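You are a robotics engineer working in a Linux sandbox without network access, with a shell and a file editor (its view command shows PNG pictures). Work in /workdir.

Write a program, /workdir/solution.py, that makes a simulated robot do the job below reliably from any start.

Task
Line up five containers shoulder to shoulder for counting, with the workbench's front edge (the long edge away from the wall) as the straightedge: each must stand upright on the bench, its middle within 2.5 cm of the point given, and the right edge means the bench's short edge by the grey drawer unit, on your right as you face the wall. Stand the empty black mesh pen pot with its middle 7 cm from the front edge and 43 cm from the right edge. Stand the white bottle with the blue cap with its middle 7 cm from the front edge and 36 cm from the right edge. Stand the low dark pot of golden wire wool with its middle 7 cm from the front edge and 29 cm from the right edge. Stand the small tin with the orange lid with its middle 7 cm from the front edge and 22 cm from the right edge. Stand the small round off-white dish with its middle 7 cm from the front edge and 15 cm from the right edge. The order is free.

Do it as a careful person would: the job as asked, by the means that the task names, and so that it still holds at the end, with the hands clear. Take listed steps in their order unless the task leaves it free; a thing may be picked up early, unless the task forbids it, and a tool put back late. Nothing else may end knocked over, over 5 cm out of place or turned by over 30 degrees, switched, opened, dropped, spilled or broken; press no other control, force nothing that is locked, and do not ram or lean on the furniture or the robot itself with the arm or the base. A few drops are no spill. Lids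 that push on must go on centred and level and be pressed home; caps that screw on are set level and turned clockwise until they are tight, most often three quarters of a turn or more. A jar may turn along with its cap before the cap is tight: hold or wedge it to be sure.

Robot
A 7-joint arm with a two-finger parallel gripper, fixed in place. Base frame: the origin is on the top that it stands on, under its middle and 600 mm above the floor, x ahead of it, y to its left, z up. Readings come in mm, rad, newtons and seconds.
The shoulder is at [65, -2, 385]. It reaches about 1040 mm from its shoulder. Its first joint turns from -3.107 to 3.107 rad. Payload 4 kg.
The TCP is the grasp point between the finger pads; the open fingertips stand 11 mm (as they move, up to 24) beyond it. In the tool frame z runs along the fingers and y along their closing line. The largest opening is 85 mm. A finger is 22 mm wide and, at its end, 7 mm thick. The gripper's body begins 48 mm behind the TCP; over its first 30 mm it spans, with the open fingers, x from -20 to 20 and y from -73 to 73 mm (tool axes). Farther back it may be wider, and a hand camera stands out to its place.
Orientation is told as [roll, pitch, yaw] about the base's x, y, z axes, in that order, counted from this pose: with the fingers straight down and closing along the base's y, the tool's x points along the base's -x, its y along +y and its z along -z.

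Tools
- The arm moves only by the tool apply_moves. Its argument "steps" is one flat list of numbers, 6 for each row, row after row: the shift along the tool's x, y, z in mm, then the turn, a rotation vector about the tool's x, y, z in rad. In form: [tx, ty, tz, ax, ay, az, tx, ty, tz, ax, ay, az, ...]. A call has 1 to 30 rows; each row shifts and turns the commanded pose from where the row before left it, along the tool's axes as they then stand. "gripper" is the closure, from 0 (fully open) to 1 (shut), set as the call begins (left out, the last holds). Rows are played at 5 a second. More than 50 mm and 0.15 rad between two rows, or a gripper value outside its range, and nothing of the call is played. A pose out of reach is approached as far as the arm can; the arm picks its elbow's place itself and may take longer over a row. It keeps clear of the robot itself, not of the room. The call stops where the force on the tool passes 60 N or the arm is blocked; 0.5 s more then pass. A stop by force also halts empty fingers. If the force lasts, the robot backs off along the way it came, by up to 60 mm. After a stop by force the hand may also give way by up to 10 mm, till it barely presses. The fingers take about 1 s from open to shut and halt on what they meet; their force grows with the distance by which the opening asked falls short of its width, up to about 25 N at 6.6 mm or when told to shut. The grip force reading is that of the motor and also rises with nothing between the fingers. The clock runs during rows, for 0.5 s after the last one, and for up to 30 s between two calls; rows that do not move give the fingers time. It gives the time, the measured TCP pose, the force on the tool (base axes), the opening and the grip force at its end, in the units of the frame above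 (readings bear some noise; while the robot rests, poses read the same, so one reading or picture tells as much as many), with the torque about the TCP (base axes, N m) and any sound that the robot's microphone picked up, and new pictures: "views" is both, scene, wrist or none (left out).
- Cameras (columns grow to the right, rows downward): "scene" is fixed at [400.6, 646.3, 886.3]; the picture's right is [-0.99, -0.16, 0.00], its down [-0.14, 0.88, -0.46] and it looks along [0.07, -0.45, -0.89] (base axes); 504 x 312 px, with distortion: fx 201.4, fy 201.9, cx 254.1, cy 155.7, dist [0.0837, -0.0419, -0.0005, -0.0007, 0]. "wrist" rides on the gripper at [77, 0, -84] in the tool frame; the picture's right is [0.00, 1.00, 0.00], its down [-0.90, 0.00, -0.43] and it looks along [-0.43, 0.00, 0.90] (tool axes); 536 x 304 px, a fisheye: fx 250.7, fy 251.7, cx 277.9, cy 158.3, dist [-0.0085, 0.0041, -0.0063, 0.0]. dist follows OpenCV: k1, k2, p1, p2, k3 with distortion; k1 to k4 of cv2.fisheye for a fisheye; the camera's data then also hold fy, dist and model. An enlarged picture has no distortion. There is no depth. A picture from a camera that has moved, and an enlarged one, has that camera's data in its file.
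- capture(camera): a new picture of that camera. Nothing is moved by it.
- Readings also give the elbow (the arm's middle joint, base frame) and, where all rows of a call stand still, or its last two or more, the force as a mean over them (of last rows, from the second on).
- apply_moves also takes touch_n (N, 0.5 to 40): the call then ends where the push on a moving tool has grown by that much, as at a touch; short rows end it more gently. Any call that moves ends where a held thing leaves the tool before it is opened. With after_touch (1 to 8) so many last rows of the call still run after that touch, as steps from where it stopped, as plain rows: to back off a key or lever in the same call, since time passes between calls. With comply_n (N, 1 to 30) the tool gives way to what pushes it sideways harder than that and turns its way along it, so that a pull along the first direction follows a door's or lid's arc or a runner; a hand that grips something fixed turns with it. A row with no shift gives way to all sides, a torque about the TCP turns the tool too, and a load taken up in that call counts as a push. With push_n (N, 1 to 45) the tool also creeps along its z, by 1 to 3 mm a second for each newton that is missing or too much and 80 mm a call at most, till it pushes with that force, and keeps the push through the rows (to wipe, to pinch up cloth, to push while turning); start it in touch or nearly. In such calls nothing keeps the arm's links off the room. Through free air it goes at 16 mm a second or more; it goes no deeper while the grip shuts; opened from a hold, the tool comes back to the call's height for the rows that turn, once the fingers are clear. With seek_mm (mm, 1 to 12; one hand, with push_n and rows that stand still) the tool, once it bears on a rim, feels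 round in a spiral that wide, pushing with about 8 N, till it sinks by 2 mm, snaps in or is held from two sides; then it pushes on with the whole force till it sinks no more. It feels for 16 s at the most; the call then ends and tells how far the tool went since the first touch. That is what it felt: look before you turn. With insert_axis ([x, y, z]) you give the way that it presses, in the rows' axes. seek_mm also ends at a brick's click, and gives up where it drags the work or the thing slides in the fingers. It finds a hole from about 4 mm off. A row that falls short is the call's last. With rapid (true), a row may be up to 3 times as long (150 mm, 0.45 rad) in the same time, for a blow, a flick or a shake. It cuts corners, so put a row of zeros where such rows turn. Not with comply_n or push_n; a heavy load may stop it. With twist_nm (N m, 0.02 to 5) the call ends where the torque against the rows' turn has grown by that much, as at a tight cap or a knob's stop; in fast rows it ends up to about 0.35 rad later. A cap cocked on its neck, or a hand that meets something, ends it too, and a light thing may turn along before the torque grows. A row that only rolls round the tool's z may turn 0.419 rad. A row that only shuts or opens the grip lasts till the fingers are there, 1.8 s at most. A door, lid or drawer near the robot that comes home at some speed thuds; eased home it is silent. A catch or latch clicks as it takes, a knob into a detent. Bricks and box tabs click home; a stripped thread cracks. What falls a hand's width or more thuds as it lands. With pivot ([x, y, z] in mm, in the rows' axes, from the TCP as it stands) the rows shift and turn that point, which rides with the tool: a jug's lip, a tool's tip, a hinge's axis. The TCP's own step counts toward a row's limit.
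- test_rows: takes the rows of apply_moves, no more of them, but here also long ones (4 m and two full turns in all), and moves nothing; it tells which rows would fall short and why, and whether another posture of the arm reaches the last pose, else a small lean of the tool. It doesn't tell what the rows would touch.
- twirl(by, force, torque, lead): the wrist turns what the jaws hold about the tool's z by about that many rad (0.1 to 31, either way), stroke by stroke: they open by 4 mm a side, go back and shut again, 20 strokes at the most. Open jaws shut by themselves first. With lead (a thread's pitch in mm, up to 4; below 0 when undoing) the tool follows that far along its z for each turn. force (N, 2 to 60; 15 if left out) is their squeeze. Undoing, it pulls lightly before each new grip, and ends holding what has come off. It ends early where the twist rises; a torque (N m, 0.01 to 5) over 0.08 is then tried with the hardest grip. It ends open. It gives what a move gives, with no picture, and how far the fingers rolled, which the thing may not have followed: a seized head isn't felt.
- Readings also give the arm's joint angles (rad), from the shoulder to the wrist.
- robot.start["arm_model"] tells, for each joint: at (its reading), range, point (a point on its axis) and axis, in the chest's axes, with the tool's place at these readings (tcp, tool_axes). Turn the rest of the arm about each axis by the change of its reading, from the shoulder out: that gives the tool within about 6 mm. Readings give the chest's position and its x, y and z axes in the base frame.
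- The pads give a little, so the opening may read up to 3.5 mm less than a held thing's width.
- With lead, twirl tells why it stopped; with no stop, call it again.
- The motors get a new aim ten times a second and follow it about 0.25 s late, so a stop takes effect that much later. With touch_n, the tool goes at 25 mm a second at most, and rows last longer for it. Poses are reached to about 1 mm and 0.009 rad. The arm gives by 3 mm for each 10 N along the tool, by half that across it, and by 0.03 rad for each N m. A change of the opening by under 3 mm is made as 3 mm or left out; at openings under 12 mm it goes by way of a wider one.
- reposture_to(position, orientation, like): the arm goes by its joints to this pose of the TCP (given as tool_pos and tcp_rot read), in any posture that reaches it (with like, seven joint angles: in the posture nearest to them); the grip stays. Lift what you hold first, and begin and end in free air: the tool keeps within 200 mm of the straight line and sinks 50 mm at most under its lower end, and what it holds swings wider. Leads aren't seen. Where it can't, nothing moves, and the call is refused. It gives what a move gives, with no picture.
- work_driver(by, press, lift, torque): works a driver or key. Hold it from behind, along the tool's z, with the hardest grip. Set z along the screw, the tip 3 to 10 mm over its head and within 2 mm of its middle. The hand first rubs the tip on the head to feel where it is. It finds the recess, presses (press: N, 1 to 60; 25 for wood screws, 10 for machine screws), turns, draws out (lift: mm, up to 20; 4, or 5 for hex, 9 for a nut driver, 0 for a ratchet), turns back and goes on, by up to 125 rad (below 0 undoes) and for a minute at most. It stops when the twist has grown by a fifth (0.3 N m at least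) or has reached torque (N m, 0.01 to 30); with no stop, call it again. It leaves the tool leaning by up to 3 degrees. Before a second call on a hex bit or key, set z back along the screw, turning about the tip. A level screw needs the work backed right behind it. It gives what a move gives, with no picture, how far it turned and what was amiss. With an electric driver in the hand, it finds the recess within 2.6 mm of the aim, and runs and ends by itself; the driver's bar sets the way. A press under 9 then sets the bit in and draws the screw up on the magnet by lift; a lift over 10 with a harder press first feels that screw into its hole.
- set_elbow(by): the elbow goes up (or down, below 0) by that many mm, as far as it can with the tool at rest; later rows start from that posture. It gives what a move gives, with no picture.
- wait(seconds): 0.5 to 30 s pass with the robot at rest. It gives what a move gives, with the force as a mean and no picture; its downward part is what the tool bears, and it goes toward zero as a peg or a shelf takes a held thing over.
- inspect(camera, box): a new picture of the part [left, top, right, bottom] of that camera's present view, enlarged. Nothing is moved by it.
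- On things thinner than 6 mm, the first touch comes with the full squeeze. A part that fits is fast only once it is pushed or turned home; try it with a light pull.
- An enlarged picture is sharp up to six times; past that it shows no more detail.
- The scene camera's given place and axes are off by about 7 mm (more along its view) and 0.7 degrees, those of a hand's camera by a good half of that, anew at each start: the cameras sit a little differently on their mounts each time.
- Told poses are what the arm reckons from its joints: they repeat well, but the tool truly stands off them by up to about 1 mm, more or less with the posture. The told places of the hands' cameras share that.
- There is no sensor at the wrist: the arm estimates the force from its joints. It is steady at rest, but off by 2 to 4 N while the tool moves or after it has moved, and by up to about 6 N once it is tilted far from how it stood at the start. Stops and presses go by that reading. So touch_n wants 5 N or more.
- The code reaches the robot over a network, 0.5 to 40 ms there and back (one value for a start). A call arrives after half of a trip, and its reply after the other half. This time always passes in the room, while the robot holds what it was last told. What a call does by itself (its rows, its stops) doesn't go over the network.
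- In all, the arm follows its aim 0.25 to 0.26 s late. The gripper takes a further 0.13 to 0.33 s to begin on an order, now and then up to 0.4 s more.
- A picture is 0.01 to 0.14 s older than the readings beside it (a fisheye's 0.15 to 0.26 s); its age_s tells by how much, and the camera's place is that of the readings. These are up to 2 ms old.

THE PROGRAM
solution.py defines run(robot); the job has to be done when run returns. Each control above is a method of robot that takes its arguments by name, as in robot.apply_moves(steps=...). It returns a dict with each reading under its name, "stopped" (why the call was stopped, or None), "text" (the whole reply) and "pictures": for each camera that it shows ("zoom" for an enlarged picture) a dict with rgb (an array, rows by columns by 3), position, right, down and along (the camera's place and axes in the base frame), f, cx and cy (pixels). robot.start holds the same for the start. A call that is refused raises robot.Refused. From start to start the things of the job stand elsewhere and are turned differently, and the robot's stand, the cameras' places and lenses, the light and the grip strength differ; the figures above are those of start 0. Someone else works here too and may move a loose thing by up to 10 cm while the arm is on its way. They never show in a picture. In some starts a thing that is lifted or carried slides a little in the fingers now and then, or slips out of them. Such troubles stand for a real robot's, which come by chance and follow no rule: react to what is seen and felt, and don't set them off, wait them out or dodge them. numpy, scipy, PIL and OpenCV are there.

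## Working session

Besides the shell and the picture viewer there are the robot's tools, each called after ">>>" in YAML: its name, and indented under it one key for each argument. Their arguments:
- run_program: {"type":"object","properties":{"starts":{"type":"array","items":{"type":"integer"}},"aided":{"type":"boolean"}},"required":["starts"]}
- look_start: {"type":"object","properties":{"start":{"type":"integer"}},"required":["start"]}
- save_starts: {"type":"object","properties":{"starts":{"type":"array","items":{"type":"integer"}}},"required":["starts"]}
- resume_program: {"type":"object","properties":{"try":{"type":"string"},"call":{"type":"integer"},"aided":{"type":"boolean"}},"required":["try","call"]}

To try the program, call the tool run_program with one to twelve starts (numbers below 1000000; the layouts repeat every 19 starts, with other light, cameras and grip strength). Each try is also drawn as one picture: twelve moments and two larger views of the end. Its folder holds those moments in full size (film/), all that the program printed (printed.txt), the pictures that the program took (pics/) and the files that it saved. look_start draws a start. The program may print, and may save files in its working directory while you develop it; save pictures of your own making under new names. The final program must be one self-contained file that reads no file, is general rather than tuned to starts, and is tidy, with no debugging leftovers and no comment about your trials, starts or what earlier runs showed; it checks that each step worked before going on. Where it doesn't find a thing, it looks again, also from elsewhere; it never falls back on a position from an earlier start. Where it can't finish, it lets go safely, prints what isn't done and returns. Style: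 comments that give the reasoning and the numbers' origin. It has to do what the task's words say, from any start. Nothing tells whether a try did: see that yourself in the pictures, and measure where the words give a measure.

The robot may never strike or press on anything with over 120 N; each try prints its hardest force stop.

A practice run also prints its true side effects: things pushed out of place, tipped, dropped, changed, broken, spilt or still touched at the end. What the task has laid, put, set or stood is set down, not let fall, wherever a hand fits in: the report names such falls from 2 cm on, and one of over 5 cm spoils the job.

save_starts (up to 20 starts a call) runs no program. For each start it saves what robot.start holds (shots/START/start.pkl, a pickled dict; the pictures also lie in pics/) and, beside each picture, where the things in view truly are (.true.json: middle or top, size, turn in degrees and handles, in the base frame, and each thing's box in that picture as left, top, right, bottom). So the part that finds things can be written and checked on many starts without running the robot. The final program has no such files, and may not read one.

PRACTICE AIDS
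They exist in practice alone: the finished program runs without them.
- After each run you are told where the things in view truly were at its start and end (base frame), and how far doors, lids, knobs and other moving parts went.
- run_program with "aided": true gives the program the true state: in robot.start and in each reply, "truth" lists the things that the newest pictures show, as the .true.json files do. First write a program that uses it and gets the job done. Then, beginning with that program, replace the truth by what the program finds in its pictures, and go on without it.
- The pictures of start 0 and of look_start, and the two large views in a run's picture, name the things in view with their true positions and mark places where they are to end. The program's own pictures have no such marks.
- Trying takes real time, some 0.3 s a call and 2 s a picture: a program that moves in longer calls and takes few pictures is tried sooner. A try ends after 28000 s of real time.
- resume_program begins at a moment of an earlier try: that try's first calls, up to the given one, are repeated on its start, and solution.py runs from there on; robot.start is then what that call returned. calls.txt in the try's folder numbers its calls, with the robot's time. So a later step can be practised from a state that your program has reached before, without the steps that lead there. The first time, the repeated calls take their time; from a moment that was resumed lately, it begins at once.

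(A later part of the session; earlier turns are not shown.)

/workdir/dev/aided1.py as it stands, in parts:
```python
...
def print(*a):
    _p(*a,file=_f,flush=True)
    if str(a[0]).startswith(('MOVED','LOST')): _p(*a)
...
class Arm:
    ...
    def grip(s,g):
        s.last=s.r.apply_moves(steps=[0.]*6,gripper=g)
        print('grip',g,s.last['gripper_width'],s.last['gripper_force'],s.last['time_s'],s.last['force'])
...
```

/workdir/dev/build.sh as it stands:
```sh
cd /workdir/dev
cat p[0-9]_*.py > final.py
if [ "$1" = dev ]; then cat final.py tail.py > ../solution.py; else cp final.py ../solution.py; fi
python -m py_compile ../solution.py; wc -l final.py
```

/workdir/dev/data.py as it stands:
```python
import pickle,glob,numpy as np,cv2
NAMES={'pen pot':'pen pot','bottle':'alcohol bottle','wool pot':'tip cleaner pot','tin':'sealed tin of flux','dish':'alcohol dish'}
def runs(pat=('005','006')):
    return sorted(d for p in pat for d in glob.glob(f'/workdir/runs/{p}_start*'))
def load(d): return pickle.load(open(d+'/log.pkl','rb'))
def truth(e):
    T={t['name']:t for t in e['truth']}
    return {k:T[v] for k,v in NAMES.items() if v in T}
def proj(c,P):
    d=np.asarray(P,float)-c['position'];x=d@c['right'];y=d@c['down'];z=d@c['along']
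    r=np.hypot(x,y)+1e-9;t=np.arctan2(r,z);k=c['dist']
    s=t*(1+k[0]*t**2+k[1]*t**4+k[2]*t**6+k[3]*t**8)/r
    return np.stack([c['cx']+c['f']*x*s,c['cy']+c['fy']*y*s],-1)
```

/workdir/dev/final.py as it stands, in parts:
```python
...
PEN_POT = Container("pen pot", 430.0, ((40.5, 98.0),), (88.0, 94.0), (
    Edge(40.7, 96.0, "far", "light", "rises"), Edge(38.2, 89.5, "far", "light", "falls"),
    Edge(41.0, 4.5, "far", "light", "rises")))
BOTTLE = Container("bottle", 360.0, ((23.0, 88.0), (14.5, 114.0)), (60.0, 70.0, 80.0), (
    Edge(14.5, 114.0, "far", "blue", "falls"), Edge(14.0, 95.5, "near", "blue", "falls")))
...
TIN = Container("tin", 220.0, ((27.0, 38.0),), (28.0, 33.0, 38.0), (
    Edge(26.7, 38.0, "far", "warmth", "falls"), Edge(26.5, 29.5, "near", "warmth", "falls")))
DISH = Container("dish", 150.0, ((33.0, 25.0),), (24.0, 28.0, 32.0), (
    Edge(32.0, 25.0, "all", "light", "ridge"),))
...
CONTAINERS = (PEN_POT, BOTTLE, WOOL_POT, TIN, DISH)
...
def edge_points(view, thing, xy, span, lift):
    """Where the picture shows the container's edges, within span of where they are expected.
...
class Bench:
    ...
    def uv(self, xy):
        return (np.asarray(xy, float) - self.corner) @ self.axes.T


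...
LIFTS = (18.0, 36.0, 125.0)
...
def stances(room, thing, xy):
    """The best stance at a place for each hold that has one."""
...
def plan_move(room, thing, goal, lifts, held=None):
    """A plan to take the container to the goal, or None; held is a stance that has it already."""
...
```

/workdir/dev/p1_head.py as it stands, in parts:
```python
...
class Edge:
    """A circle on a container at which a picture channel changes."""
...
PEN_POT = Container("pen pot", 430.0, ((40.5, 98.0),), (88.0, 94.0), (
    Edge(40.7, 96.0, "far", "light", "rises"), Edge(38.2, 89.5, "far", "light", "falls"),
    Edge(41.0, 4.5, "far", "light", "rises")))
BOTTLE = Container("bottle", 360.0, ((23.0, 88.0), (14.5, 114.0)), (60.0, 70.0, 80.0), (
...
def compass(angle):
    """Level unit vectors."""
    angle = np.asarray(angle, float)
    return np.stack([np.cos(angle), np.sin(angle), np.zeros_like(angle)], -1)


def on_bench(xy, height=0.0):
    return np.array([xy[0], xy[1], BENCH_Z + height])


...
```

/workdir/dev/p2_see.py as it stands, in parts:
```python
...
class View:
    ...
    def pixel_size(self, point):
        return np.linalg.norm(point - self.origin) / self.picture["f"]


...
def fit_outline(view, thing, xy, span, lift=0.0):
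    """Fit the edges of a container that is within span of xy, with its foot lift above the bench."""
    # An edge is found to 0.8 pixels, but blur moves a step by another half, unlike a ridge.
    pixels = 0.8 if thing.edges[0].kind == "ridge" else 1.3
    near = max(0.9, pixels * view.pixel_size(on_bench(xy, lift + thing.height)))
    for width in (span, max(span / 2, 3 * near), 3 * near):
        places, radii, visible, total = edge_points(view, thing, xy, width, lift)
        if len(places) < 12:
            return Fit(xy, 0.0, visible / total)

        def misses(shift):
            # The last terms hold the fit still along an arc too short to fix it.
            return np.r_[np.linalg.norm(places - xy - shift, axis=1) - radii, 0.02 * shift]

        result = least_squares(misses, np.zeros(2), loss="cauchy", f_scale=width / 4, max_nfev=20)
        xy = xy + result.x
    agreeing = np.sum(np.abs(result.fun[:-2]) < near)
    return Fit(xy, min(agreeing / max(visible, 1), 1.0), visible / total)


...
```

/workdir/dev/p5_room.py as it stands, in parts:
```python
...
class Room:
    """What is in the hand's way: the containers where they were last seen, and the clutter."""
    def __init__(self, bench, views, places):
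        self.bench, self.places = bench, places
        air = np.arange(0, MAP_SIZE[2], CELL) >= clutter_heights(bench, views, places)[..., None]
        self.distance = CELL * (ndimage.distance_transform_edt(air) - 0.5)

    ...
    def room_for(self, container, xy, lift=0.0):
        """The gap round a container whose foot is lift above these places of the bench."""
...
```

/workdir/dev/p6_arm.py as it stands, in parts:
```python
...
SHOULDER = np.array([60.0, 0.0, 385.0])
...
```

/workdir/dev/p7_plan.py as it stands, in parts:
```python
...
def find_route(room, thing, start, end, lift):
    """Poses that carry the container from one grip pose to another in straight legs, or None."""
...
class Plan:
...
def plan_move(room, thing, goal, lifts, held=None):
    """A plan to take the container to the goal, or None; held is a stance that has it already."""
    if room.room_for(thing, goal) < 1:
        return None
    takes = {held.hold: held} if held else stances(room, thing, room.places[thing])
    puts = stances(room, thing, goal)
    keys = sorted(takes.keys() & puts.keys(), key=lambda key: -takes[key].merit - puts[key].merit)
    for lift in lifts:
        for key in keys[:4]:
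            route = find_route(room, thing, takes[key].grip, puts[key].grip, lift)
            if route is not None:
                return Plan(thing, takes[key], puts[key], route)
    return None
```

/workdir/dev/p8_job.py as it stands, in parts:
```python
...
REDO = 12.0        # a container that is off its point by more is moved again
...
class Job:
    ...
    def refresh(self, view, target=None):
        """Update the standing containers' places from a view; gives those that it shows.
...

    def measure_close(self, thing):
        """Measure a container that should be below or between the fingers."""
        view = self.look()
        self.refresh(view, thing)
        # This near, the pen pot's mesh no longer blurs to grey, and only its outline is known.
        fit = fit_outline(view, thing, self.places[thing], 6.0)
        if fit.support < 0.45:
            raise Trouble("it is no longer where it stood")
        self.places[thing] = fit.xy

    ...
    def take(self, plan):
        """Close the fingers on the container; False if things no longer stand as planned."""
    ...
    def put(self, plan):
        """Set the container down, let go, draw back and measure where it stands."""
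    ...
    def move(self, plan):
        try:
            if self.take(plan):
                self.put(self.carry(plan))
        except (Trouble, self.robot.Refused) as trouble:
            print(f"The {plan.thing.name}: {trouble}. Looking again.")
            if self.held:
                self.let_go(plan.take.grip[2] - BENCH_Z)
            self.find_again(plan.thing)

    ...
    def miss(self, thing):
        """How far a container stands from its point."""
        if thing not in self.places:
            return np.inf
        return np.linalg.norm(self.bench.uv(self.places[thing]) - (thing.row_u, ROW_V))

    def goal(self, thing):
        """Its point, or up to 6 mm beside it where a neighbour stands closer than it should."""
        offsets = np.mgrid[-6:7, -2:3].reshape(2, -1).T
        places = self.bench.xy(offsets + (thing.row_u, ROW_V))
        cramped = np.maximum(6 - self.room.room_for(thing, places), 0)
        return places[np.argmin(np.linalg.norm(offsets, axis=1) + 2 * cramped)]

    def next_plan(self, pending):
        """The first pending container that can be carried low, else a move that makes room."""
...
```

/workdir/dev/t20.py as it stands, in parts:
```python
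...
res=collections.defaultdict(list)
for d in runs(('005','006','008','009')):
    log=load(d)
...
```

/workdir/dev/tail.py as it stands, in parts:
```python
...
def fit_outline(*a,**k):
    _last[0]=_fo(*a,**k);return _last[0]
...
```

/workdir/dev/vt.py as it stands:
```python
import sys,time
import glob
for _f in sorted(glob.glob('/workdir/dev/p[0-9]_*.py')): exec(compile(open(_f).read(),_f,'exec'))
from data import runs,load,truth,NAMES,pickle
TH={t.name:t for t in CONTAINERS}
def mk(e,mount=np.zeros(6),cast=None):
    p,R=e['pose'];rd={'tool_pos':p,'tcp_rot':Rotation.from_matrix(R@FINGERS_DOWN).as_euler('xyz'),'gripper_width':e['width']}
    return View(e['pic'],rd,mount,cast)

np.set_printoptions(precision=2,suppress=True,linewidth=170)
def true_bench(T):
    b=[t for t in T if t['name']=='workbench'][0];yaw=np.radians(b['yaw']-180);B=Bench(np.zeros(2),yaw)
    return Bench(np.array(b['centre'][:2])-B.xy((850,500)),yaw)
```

View /workdir/pics/z.png

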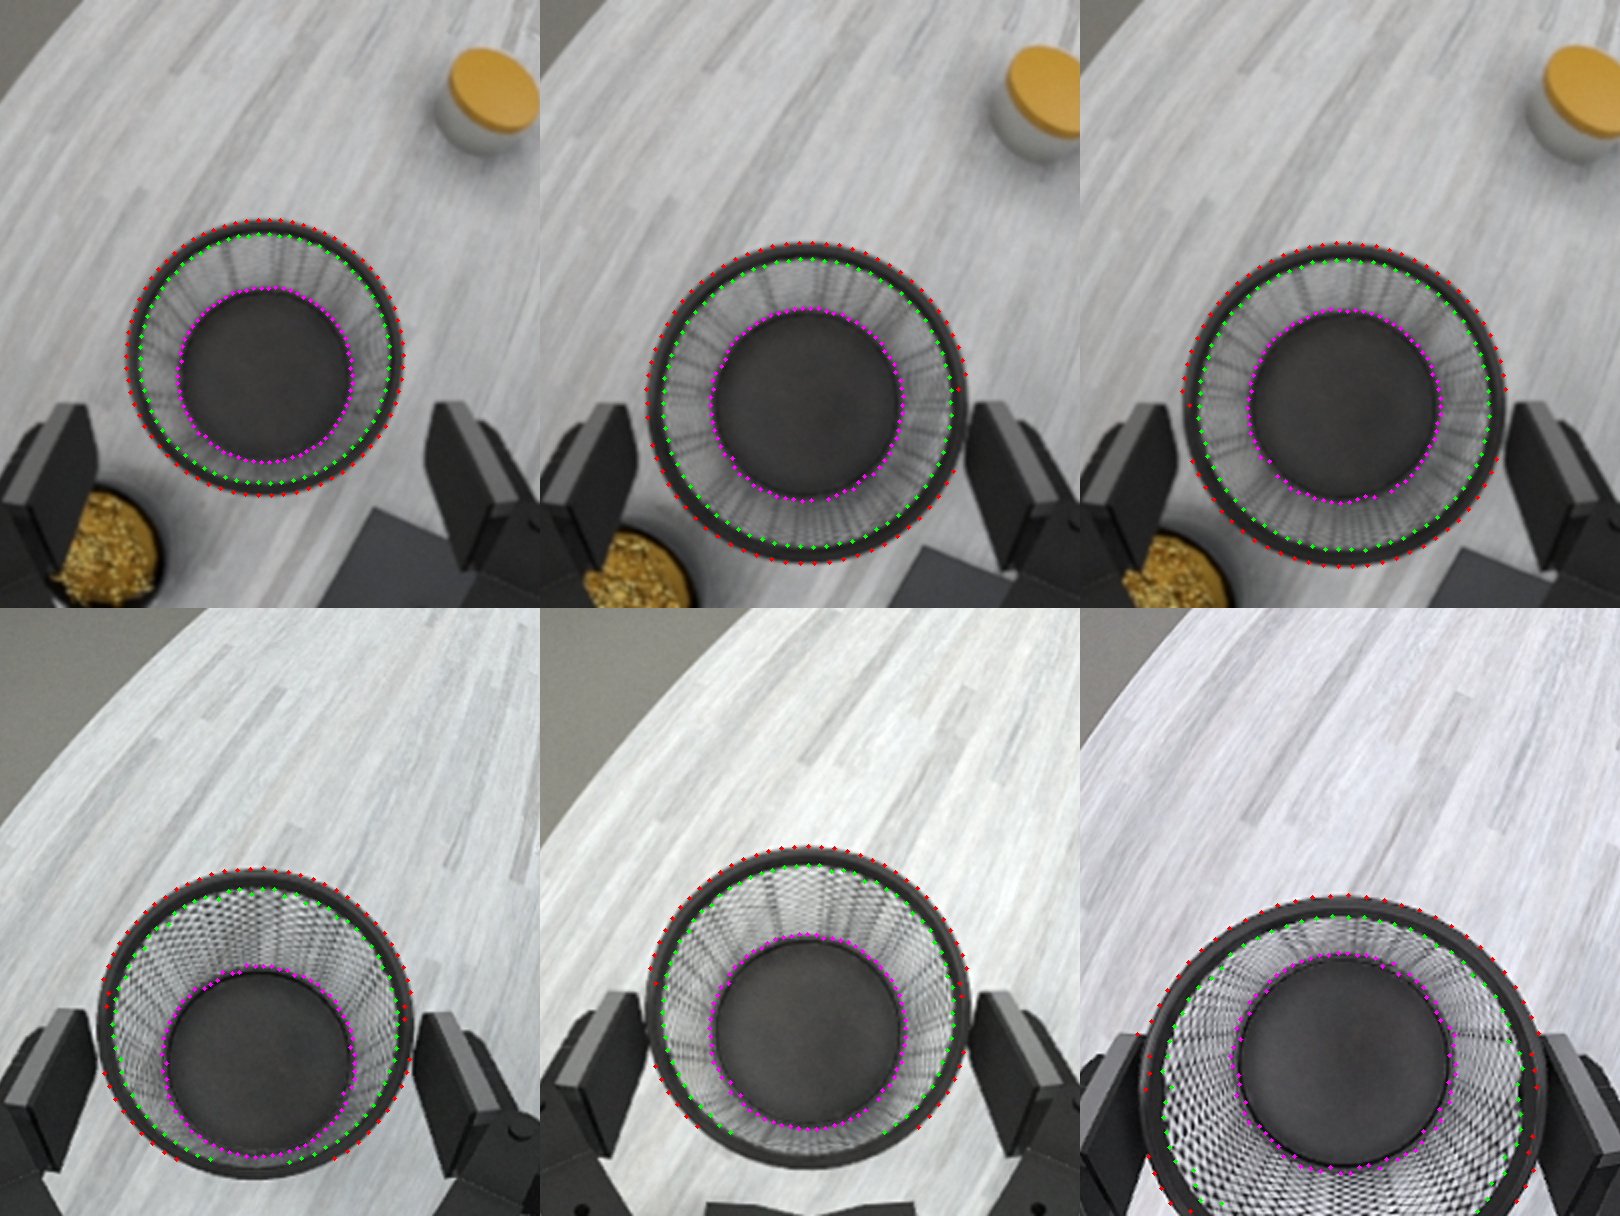

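```bash
cd /workdir/dev; cat > t22.py <<'E'
from vt import *
import collections
S=collections.defaultdict(set)
for d in runs(('009','010')):
    log=load(d);cast=mk(log[0]).cast
    for n,t in truth(log[-1]).items(): S[n].add(tuple(t['size']))
    i=[k for k,e in enumerate(log) if e['tag']=='measure_close'][1];e=log[i];v=mk(e,e['mount'],cast);th=PEN_POT
    xy=np.array(truth(e)['pen pot']['centre'][:2],float);f=fit_outline(v,th,xy,6.);out=[]
    for ed in th.edges:
        pl,r,vis,tot=edge_points(v,replace(th,edges=(ed,)),f.xy,3.5,0.);m=np.linalg.norm(pl-f.xy,axis=1)-r
        a=np.arctan2(*(pl-f.xy).T[::-1])-np.arctan2(v.tool[1,1],v.tool[0,1])
        c=np.linalg.lstsq(np.c_[a*0+1,np.cos(2*a),np.sin(2*a)],m,rcond=None)[0] if len(m)>50 else np.array([np.median(m)])
        out.append(c.round(1).tolist())
    p=e['pic'];print(d[-11:],'mount',e['mount'][:3].round(1),(e['mount'][3:]*1e3).round(),'f',round(p['f'],1),round(p['fy'],1),'h',round(v.origin[2]-160),out)
print(dict(S))
E
python t22.py
```

```text
/009_start1 mount [-1.9 -0.  -3.2] [-0. -5.  6.] f 250.7 251.7 h 230 [[0.3, 0.0, -0.0], [0.2, -0.0, -0.0], [0.6, -0.1, -0.1]]
009_start10 mount [-1.2  3.4 13.1] [-2. -6. -3.] f 250.7 251.7 h 219 [[0.6, 0.2, 0.0], [0.1, 0.1, 0.0], [0.5, 0.3, -0.2]]
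009_start11 mount [ 1.3 -2.8  2.4] [-2. -1.  2.] f 250.7 251.7 h 229 [[0.7, -0.0, -0.0], [0.3, 0.0, -0.0], [0.8, 0.1, 0.1]]
009_start18 mount [-2.8  2.1 -8.8] [ 2. -3. -0.] f 250.7 251.7 h 235 [[0.1, -0.0, -0.0], [0.1, -0.1, -0.0], [0.3, 0.1, 0.0]]
/009_start2 mount [1.9 2.7 1.1] [-1.  1.  4.] f 250.7 251.7 h 229 [[0.4, 0.0, -0.0], [0.3, -0.0, -0.0], [0.5, -0.1, -0.0]]
/009_start7 mount [-2.8 -0.3  5.7] [-9. -0. -0.] f 250.7 251.7 h 223 [[0.4, 0.4, -0.1], [-0.0, 0.5, 0.0], [0.5, 0.6, -0.2]]
010_start22 mount [ 4.4  1.6 -5. ] [ 0. -2. -6.] f 250.7 251.7 h 248 [[0.5, 0.3, 0.0], [0.2, 0.2, 0.1], [0.5, 0.3, -0.1]]
010_start23 mount [ 1.6  0.5 -1. ] [-4.  1.  6.] f 250.7 251.7 h 243 [[1.1, 0.0, -0.0], [1.0, -0.0, -0.0], [1.0, -0.1, 0.0]]
010_start24 mount [-0.5  1.9 10.8] [-4. -0. -0.] f 250.7 251.7 h 233 [[0.7, 0.0, -0.0], [0.3, -0.1, -0.0], [0.7, -0.0, -0.0]]
010_start25 mount [-3.4  1.6  3.9] [-6. -8.  2.] f 250.7 251.7 h 234 [[0.0], [-0.1], [0.9]]
010_start27 mount [ 2.1 -3.1  2.9] [ 6. -3. -3.] f 250.7 251.7 h 241 [[0.8, -0.0, -0.0], [0.4, -0.1, -0.0], [0.9, 0.1, -0.1]]
010_start28 mount [ 2.8 -0.9 -1.1] [-2.  4.  2.] f 250.7 251.7 h 245 [[0.2, 0.5, 0.0], [0.4, 0.3, 0.0], [0.5]]
010_start31 mount [-0.4 -0.5 -3. ] [-5.  2.  2.] f 250.7 251.7 h 260 [[-0.2], [0.0], [0.1]]
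010_start32 mount [-0.6 -1.7 -5.6] [-2. -2. -3.] f 250.7 251.7 h 246 [[0.6, 0.0, 0.0], [0.3, 0.2, -0.1], [0.9, -0.3, 0.1]]
{'pen pot': {(80.0, 80.0, 98.0)}, 'bottle': {(46.0, 46.0, 110.0)}, 'wool pot': {(68.0, 68.0, 30.0)}, 'tin': {(54.0, 54.0, 38.0)}, 'dish': {(66.0, 64.0, 25.0)}}
```

```bash
cd /workdir/dev; python - <<'E'
s=open('p2_see.py').read()
s=s.replace('''    # An edge is found to 0.8 pixels, but blur moves a step by another half, unlike a ridge.
''','''    # An edge is found to 0.8 pixels, but blur moves a step by another half, unlike a ridge.
    # From close by, 4 mm of doubt in the camera's distance changes all sizes by 3.5 per cent.
''').replace("near = max(0.9, pixels * view.pixel_size(on_bench(xy, lift + thing.height)))","near = max(pixels * view.pixel_size(on_bench(xy, lift + thing.height)),\n               0.035 * thing.radius, 0.9)")
open('p2_see.py','w').write(s)
s=open('p1_head.py').read()
s=s.replace('Edge(40.7, 96.0, "far", "light", "rises"), Edge(38.2, 89.5, "far", "light", "falls"),\n    Edge(41.0, 4.5,','Edge(41.0, 96.0, "far", "light", "rises"), Edge(38.4, 89.5, "far", "light", "falls"),\n    Edge(41.5, 4.5,')
open('p1_head.py','w').write(s)
E
cat > t23.py <<'E'
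from vt import *
import collections
rng=np.random.default_rng(1)
R=collections.defaultdict(list)
for d in runs(('009','010')):
    log=load(d);cast=mk(log[0]).cast
    for i,e in enumerate(log):
        if e['tag']!='measure_close': continue
        v=mk(e,e['mount'],cast)
        c=[(np.linalg.norm(np.array(t['centre'][:2])-v.tcp[:2]),n,t) for n,t in truth(e).items()];_,n,t=min(c,key=lambda x:x[0])
        if _>62: continue
        xy=np.array(t['centre'][:2],float);f=fit_outline(v,TH[n],xy+rng.normal(0,1,2),6.)
        g=fit_outline(v,TH[n],xy+rng.uniform(15,90)*compass(rng.uniform(0,7))[:2],6.)
        R[n].append((f.support,np.linalg.norm(f.xy-xy),g.support if np.linalg.norm(g.xy-xy)>4 else 0))
for n,r in R.items():
    r=np.array(r);print(n,len(r),'true',np.percentile(r[:,0],[0,2,10,50]),'err',np.percentile(r[:,1],[50,90,100]),'false',np.sort(r[:,2])[-4:])
E
python t23.py; sed -i "s/'008','009'/'008','009','010'/" t20.py; python t20.py
```

```text
pen pot 85 true [0.8  0.82 0.88 0.96] err [0.5  1.11 1.94] false [0.25 0.25 0.28 0.29]
bottle 70 true [0.67 0.72 0.78 0.99] err [0.92 1.86 2.34] false [0. 0. 0. 0.]
wool pot 69 true [0.85 0.87 0.9  1.  ] err [0.63 1.52 2.07] false [0.27 0.28 0.41 0.45]
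tin 67 true [0.71 0.94 1.   1.  ] err [0.81 1.74 2.11] false [0. 0. 0. 0.]
dish 66 true [0.9  0.94 0.97 1.  ] err [0.69 1.16 2.18] false [0.48 0.51 0.52 0.55]
bottle 56 min [0.74 0.35 0.   0.   0.  ] med [1.   0.4  0.32 0.26 0.26] max [1.   0.74 0.44 0.35 0.34] off [0.9 1.2 1.7 1.3 0.8] max gain -0.3
     4.1 [0.57 0.99 0.39 0.3  0.26] [1.7 2.5 1.9 2.2 2.2] ('010_start31', 23)
     14.6 [0.3  0.42 1.   0.48 0.35] [0.4 0.6 1.1 1.9 1.5] ('010_start32', 20)
pen pot 64 min [0.74 0.51 0.3  0.24 0.17] med [0.89 0.66 0.47 0.35 0.3 ] max [1.   0.8  0.58 0.49 0.47] off [0.9 3.  3.5 4.1 5.1] max gain -0.21
wool pot 71 min [0.69 0.51 0.   0.   0.  ] med [0.89 0.66 0.54 0.48 0.42] max [1.   0.81 0.66 0.61 0.55] off [0.7 1.4 2.6 3.1 4.3] max gain -0.16
     23.5 [0.5  0.49 0.52 0.52 0.97] [4.1 3.1 2.5 0.8 1.6] ('/006_start7', 28)
     24.3 [0.59 0.47 0.5  0.46 0.93] [3.7 3.  2.5 1.8 1.6] ('/006_start7', 29)
     20.0 [0.59 0.72 0.76 0.95 0.75] [3.4 2.6 1.6 1.5 2.1] ('009_start18', 30)
     20.3 [0.   0.69 0.76 0.89 0.86] [0.  2.7 1.3 0.7 1.9] ('009_start18', 31)
     12.6 [0.49 0.78 0.95 0.57 0.48] [3.3 3.3 1.5 0.7 1.5] ('010_start28', 28)
tin 103 min [0.68 0.   0.   0.   0.  ] med [1.   0.61 0.49 0.38 0.  ] max [1.   0.85 0.77 0.51 0.41] off [0.6 1.  1.5 1.6 0. ] max gain -0.23
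     6.9 [0.9  1.   0.53 0.49 0.4 ] [0.9 0.6 0.8 0.6 0.5] ('/006_start2', 38)
     7.1 [0.74 0.98 0.47 0.45 0.36] [0.7 0.7 0.8 1.2 1.3] ('/006_start7', 37)
     5.2 [0.93 0.69 0.   0.   0.  ] [3.1 1.6 0.  0.  0. ] ('010_start23', 68)
     5.0 [0.93 0.67 0.   0.   0.  ] [2.6 2.  0.  0.  0. ] ('010_start23', 69)
     5.2 [0.9  0.63 0.   0.   0.  ] [2.6 2.1 0.  0.  0. ] ('010_start23', 70)
     4.5 [0.9  0.65 0.   0.   0.  ] [2.7 2.  0.  0.  0. ] ('010_start23', 71)
     4.1 [0.96 0.68 0.   0.   0.  ] [2.5 2.2 0.  0.  0. ] ('010_start23', 72)
     3.8 [0.94 0.58 0.   0.   0.  ] [1.4 2.9 0.  0.  0. ] ('010_start23', 73)
     3.0 [1.   0.82 0.62 0.   0.  ] [3.2 0.3 2.9 0.  0. ] ('010_start31', 45)
     3.4 [1.   0.86 0.   0.   0.  ] [2.6 1.6 0.  0.  0. ] ('010_start32', 48)
     3.9 [1.   0.86 0.   0.   0.  ] [2.7 1.5 0.  0.  0. ] ('010_start32', 49)
     3.4 [1.   0.83 0.   0.   0.  ] [2.5 1.7 0.  0.  0. ] ('010_start32', 50)
dish 137 min [0.76 0.   0.   0.   0.  ] med [0.97 0.61 0.44 0.34 0.31] max [1.   0.82 0.65 0.54 0.5 ] off [0.6 1.1 1.8 2.4 3. ] max gain -0.27
     3.6 [1. 0. 0. 0. 0.] [1.8 0.  0.  0.  0. ] ('009_start18', 56)
     4.0 [1. 0. 0. 0. 0.] [2.1 0.  0.  0.  0. ] ('009_start18', 57)
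     3.5 [0.96 0.   0.   0.   0.49] [2.9 0.  0.  0.  2.7] ('009_start18', 58)
     8.6 [0.93 0.82 0.77 0.53 0.4 ] [1.7 0.7 0.4 1.  1.7] ('010_start32', 57)
     8.4 [0.93 0.88 0.82 0.56 0.4 ] [1.8 0.8 0.2 0.7 1.5] ('010_start32', 58)
     8.6 [0.93 0.85 0.72 0.56 0.38] [1.6 0.7 0.1 0.9 1.6] ('010_start32', 59)
     9.0 [0.89 0.91 0.72 0.58 0.4 ] [1.5 0.7 0.1 1.1 1.8] ('010_start32', 60)
     8.4 [1.   0.91 0.74 0.58 0.37] [1.8 0.9 0.2 0.8 1.9] ('010_start32', 61)
     8.2 [0.89 0.83 0.74 0.61 0.36] [1.4 0.5 0.4 1.1 2. ] ('010_start32', 62)
```

```bash
cd /workdir/dev; python - <<'E'
s=open('p8_job.py').read()
s=s.replace('''        self.refresh(view, thing)
        # This near, the pen pot's mesh no longer blurs to grey, and only its outline is known.
        fit = fit_outline(view, thing, self.places[thing], 6.0)
        if fit.support < 0.45:
''','''        seen = thing in self.refresh(view, thing)
        # From very near, the pen pot is known by its outline alone, which then has to be clear.
        fit = fit_outline(view, thing, self.places[thing], 6.0)
        if fit.support < (0.4 if seen else 0.62):
''')
s=s.replace('''            print(f"The {plan.thing.name}: {trouble}. Looking again.")
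''','''            print(f"The {plan.thing.name}: {trouble}. Looking again.")
            self.room.mishaps.append((plan.thing, plan.take.hold))
''')
open('p8_job.py','w').write(s)
s=open('p5_room.py').read()
s=s.replace('''        self.bench, self.places = bench, places
''','''        self.bench, self.places = bench, places
        self.mishaps = []  # each (container, hold) with which a move has gone wrong
''')
open('p5_room.py','w').write(s)
s=open('p7_plan.py').read()
s=s.replace('''    keys = sorted(takes.keys() & puts.keys(), key=lambda key: -takes[key].merit - puts[key].merit)
    for lift in lifts:
        for key in keys[:4]:
            route = find_route(room, thing, takes[key].grip, puts[key].grip, lift)
            if route is not None:
                return Plan(thing, takes[key], puts[key], route)
''','''    # A hold that has gone wrong before gives way to others that are nearly as good.
    holds = sorted(takes.keys() & puts.keys(), key=lambda hold: (
        2 * room.mishaps.count((thing, hold)) - takes[hold].merit - puts[hold].merit))
    for lift in lifts:
        for hold in holds[:4]:
            route = find_route(room, thing, takes[hold].grip, puts[hold].grip, lift)
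            if route is not None:
                return Plan(thing, takes[hold], puts[hold], route)
''')
open('p7_plan.py','w').write(s)
E
cat > mc.py <<'E'
# plan-only Monte Carlo with one moved container
from vt import *
import os
def setup(d):
    log=load(d);sv=[e for e in log if e['tag'] in('survey','find_bench')][:7]
    cast=mk(sv[0]).cast;mount=log[-1]['mount'];vs=[mk(e,mount,cast) for e in sv];T={}
    for e in sv: T.update(truth(e))
    B=true_bench(sum([e['truth'] for e in sv],[]))
    places={TH[n]:np.array(t['centre'][:2],float) for n,t in T.items()}
    j=Job.__new__(Job);j.bench=B;j.places=places;j.room=Room(B,vs,places);j.held=None;j.views=vs
    return j
def sim(j,who,xy):
    notes=[];moved=who is None
    for _ in range(14):
        pend=[t for t in CONTAINERS if j.miss(t)>REDO]
        if not pend: return True,notes
        p=j.next_plan(pend)
        if p is None: notes.append('NOPLAN '+','.join(t.name for t in pend));return False,notes
        if p.thing is who and not moved:
            moved=True;old=j.places[who]
            if xy is None:
                for _ in range(200):
                    xy=old+rng.uniform(50,100)*compass(rng.uniform(0,7))[:2];uv=j.bench.uv(xy)
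                    if uv.min()>who.radius+10 and j.room.room_for(who,xy)>8 and np.linalg.norm(xy-SHOULDER[:2])<1000: break
            j.places[who]=xy;notes.append(f'{who.name}->{j.bench.uv(xy).round()} r{np.linalg.norm(xy-SHOULDER[:2]):.0f}');continue
        lift=p.route[0,2]-p.take.grip[2];j.places[p.thing]=p.put.grip[:2]
        if lift>19 or j.miss(p.thing)>REDO or p.take.merit<3: notes.append(f'{p.thing.name} lift {lift:.0f} m {p.take.merit:.0f}'+(' PARK' if j.miss(p.thing)>REDO else ''))
    return False,notes+['LOOP']
if __name__=='__main__':
    part=int(sys.argv[1]);rng=np.random.default_rng(part+int(sys.argv[3]))
    for d in runs(tuple(sys.argv[2].split(',')))[part::2]:
        j=setup(d);p0=dict(j.places)
        for who in CONTAINERS+(TIN,DISH):
            j.places.update(p0);t0=time.time();ok,notes=sim(j,who,None)
            if not ok or len(notes)>1: print(d[-11:],ok,notes,round(time.time()-t0),flush=True)
E
(timeout 570 python mc.py 0 009,010 0 > mc0.txt 2>&1 &  timeout 570 python mc.py 1 009,010 0 > mc1.txt 2>&1; wait); cat mc0.txt mc1.txt | cut -c1-200
```

```text
(no output)
```

```bash
cd /workdir/dev; cat > t24.py <<'E'
import mc
from mc import *
mc.rng=np.random.default_rng(5)
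j=setup('../runs/009_start18');p0=dict(j.places)
for who in (DISH,DISH,TIN):
    j.places.update(p0);t0=time.time();print(sim(j,who,None),round(time.time()-t0))
E
python t24.py
```

```text
(True, ['dish->[634. 545.] r828']) 15
(True, ['dish->[619. 591.] r809']) 15
(True, ['tin->[720. 316.] r959']) 13
```

```bash
cd /workdir/dev; sh build.sh dev; cat > mc2.py <<'E'
from mc import *
part=int(sys.argv[1]);rng=np.random.default_rng(part+int(sys.argv[3]));n=0
for d in runs(tuple(sys.argv[2].split(',')))[part::2]:
    j=setup(d);p0=dict(j.places)
    for who in (PEN_POT,BOTTLE,BOTTLE,TIN,TIN,TIN,DISH,DISH,DISH,DISH,DISH):
        j.places.update(p0)
        for t in CONTAINERS[:CONTAINERS.index(who)]: j.places[t]=j.bench.xy((t.row_u,70))
        for _ in range(300):
            xy=p0[who]+rng.uniform(30,100)*compass(rng.uniform(0,7))[:2];uv=j.bench.uv(xy);g=j.room.room_for(who,xy)
            if uv.min()>who.radius and (0<g<12 or np.linalg.norm(xy-SHOULDER[:2])>980 and g>0): break
        else: continue
        j.places[who]=xy;n+=1
        p=plan_move(j.room,who,j.goal(who),LIFTS)
        lift=p and p.route[0,2]-p.take.grip[2]
        if not p or lift>19: print(d[-11:],who.name,uv.round(),'r',round(np.linalg.norm(xy-SHOULDER[:2])),'gap',round(float(g)),'lift',lift,len(stances(j.room,who,xy)),flush=True)
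print('n',n)
E
(python mc2.py 0 009,010 0 > mc0.txt 2>&1 &  python mc2.py 1 009,010 0 > mc1.txt 2>&1; wait); cat mc0.txt mc1.txt | cut -c1-200
```

```text
1263 final.py
009_start11 bottle [365.  76.] r 743 gap 2 lift 125.0 31
009_start11 dish [677. 638.] r 869 gap 2 lift 36.0 7
010_start22 dish [782. 372.] r 1003 gap 2 lift None 0
010_start22 dish [785. 320.] r 1020 gap 18 lift None 0
010_start31 tin [748. 219.] r 1020 gap 125 lift None 0
010_start31 tin [767. 249.] r 1027 gap 89 lift None 0
n 75
010_start23 tin [719. 249.] r 1028 gap 125 lift None 0
010_start23 tin [734. 271.] r 1035 gap 100 lift None 0
010_start23 tin [734. 277.] r 1032 gap 97 lift None 0
010_start32 tin [771. 298.] r 1061 gap 51 lift None 0
010_start32 tin [745. 381.] r 1014 gap 22 lift None 0
010_start32 tin [777. 261.] r 1078 gap 74 lift None 0
n 71
```

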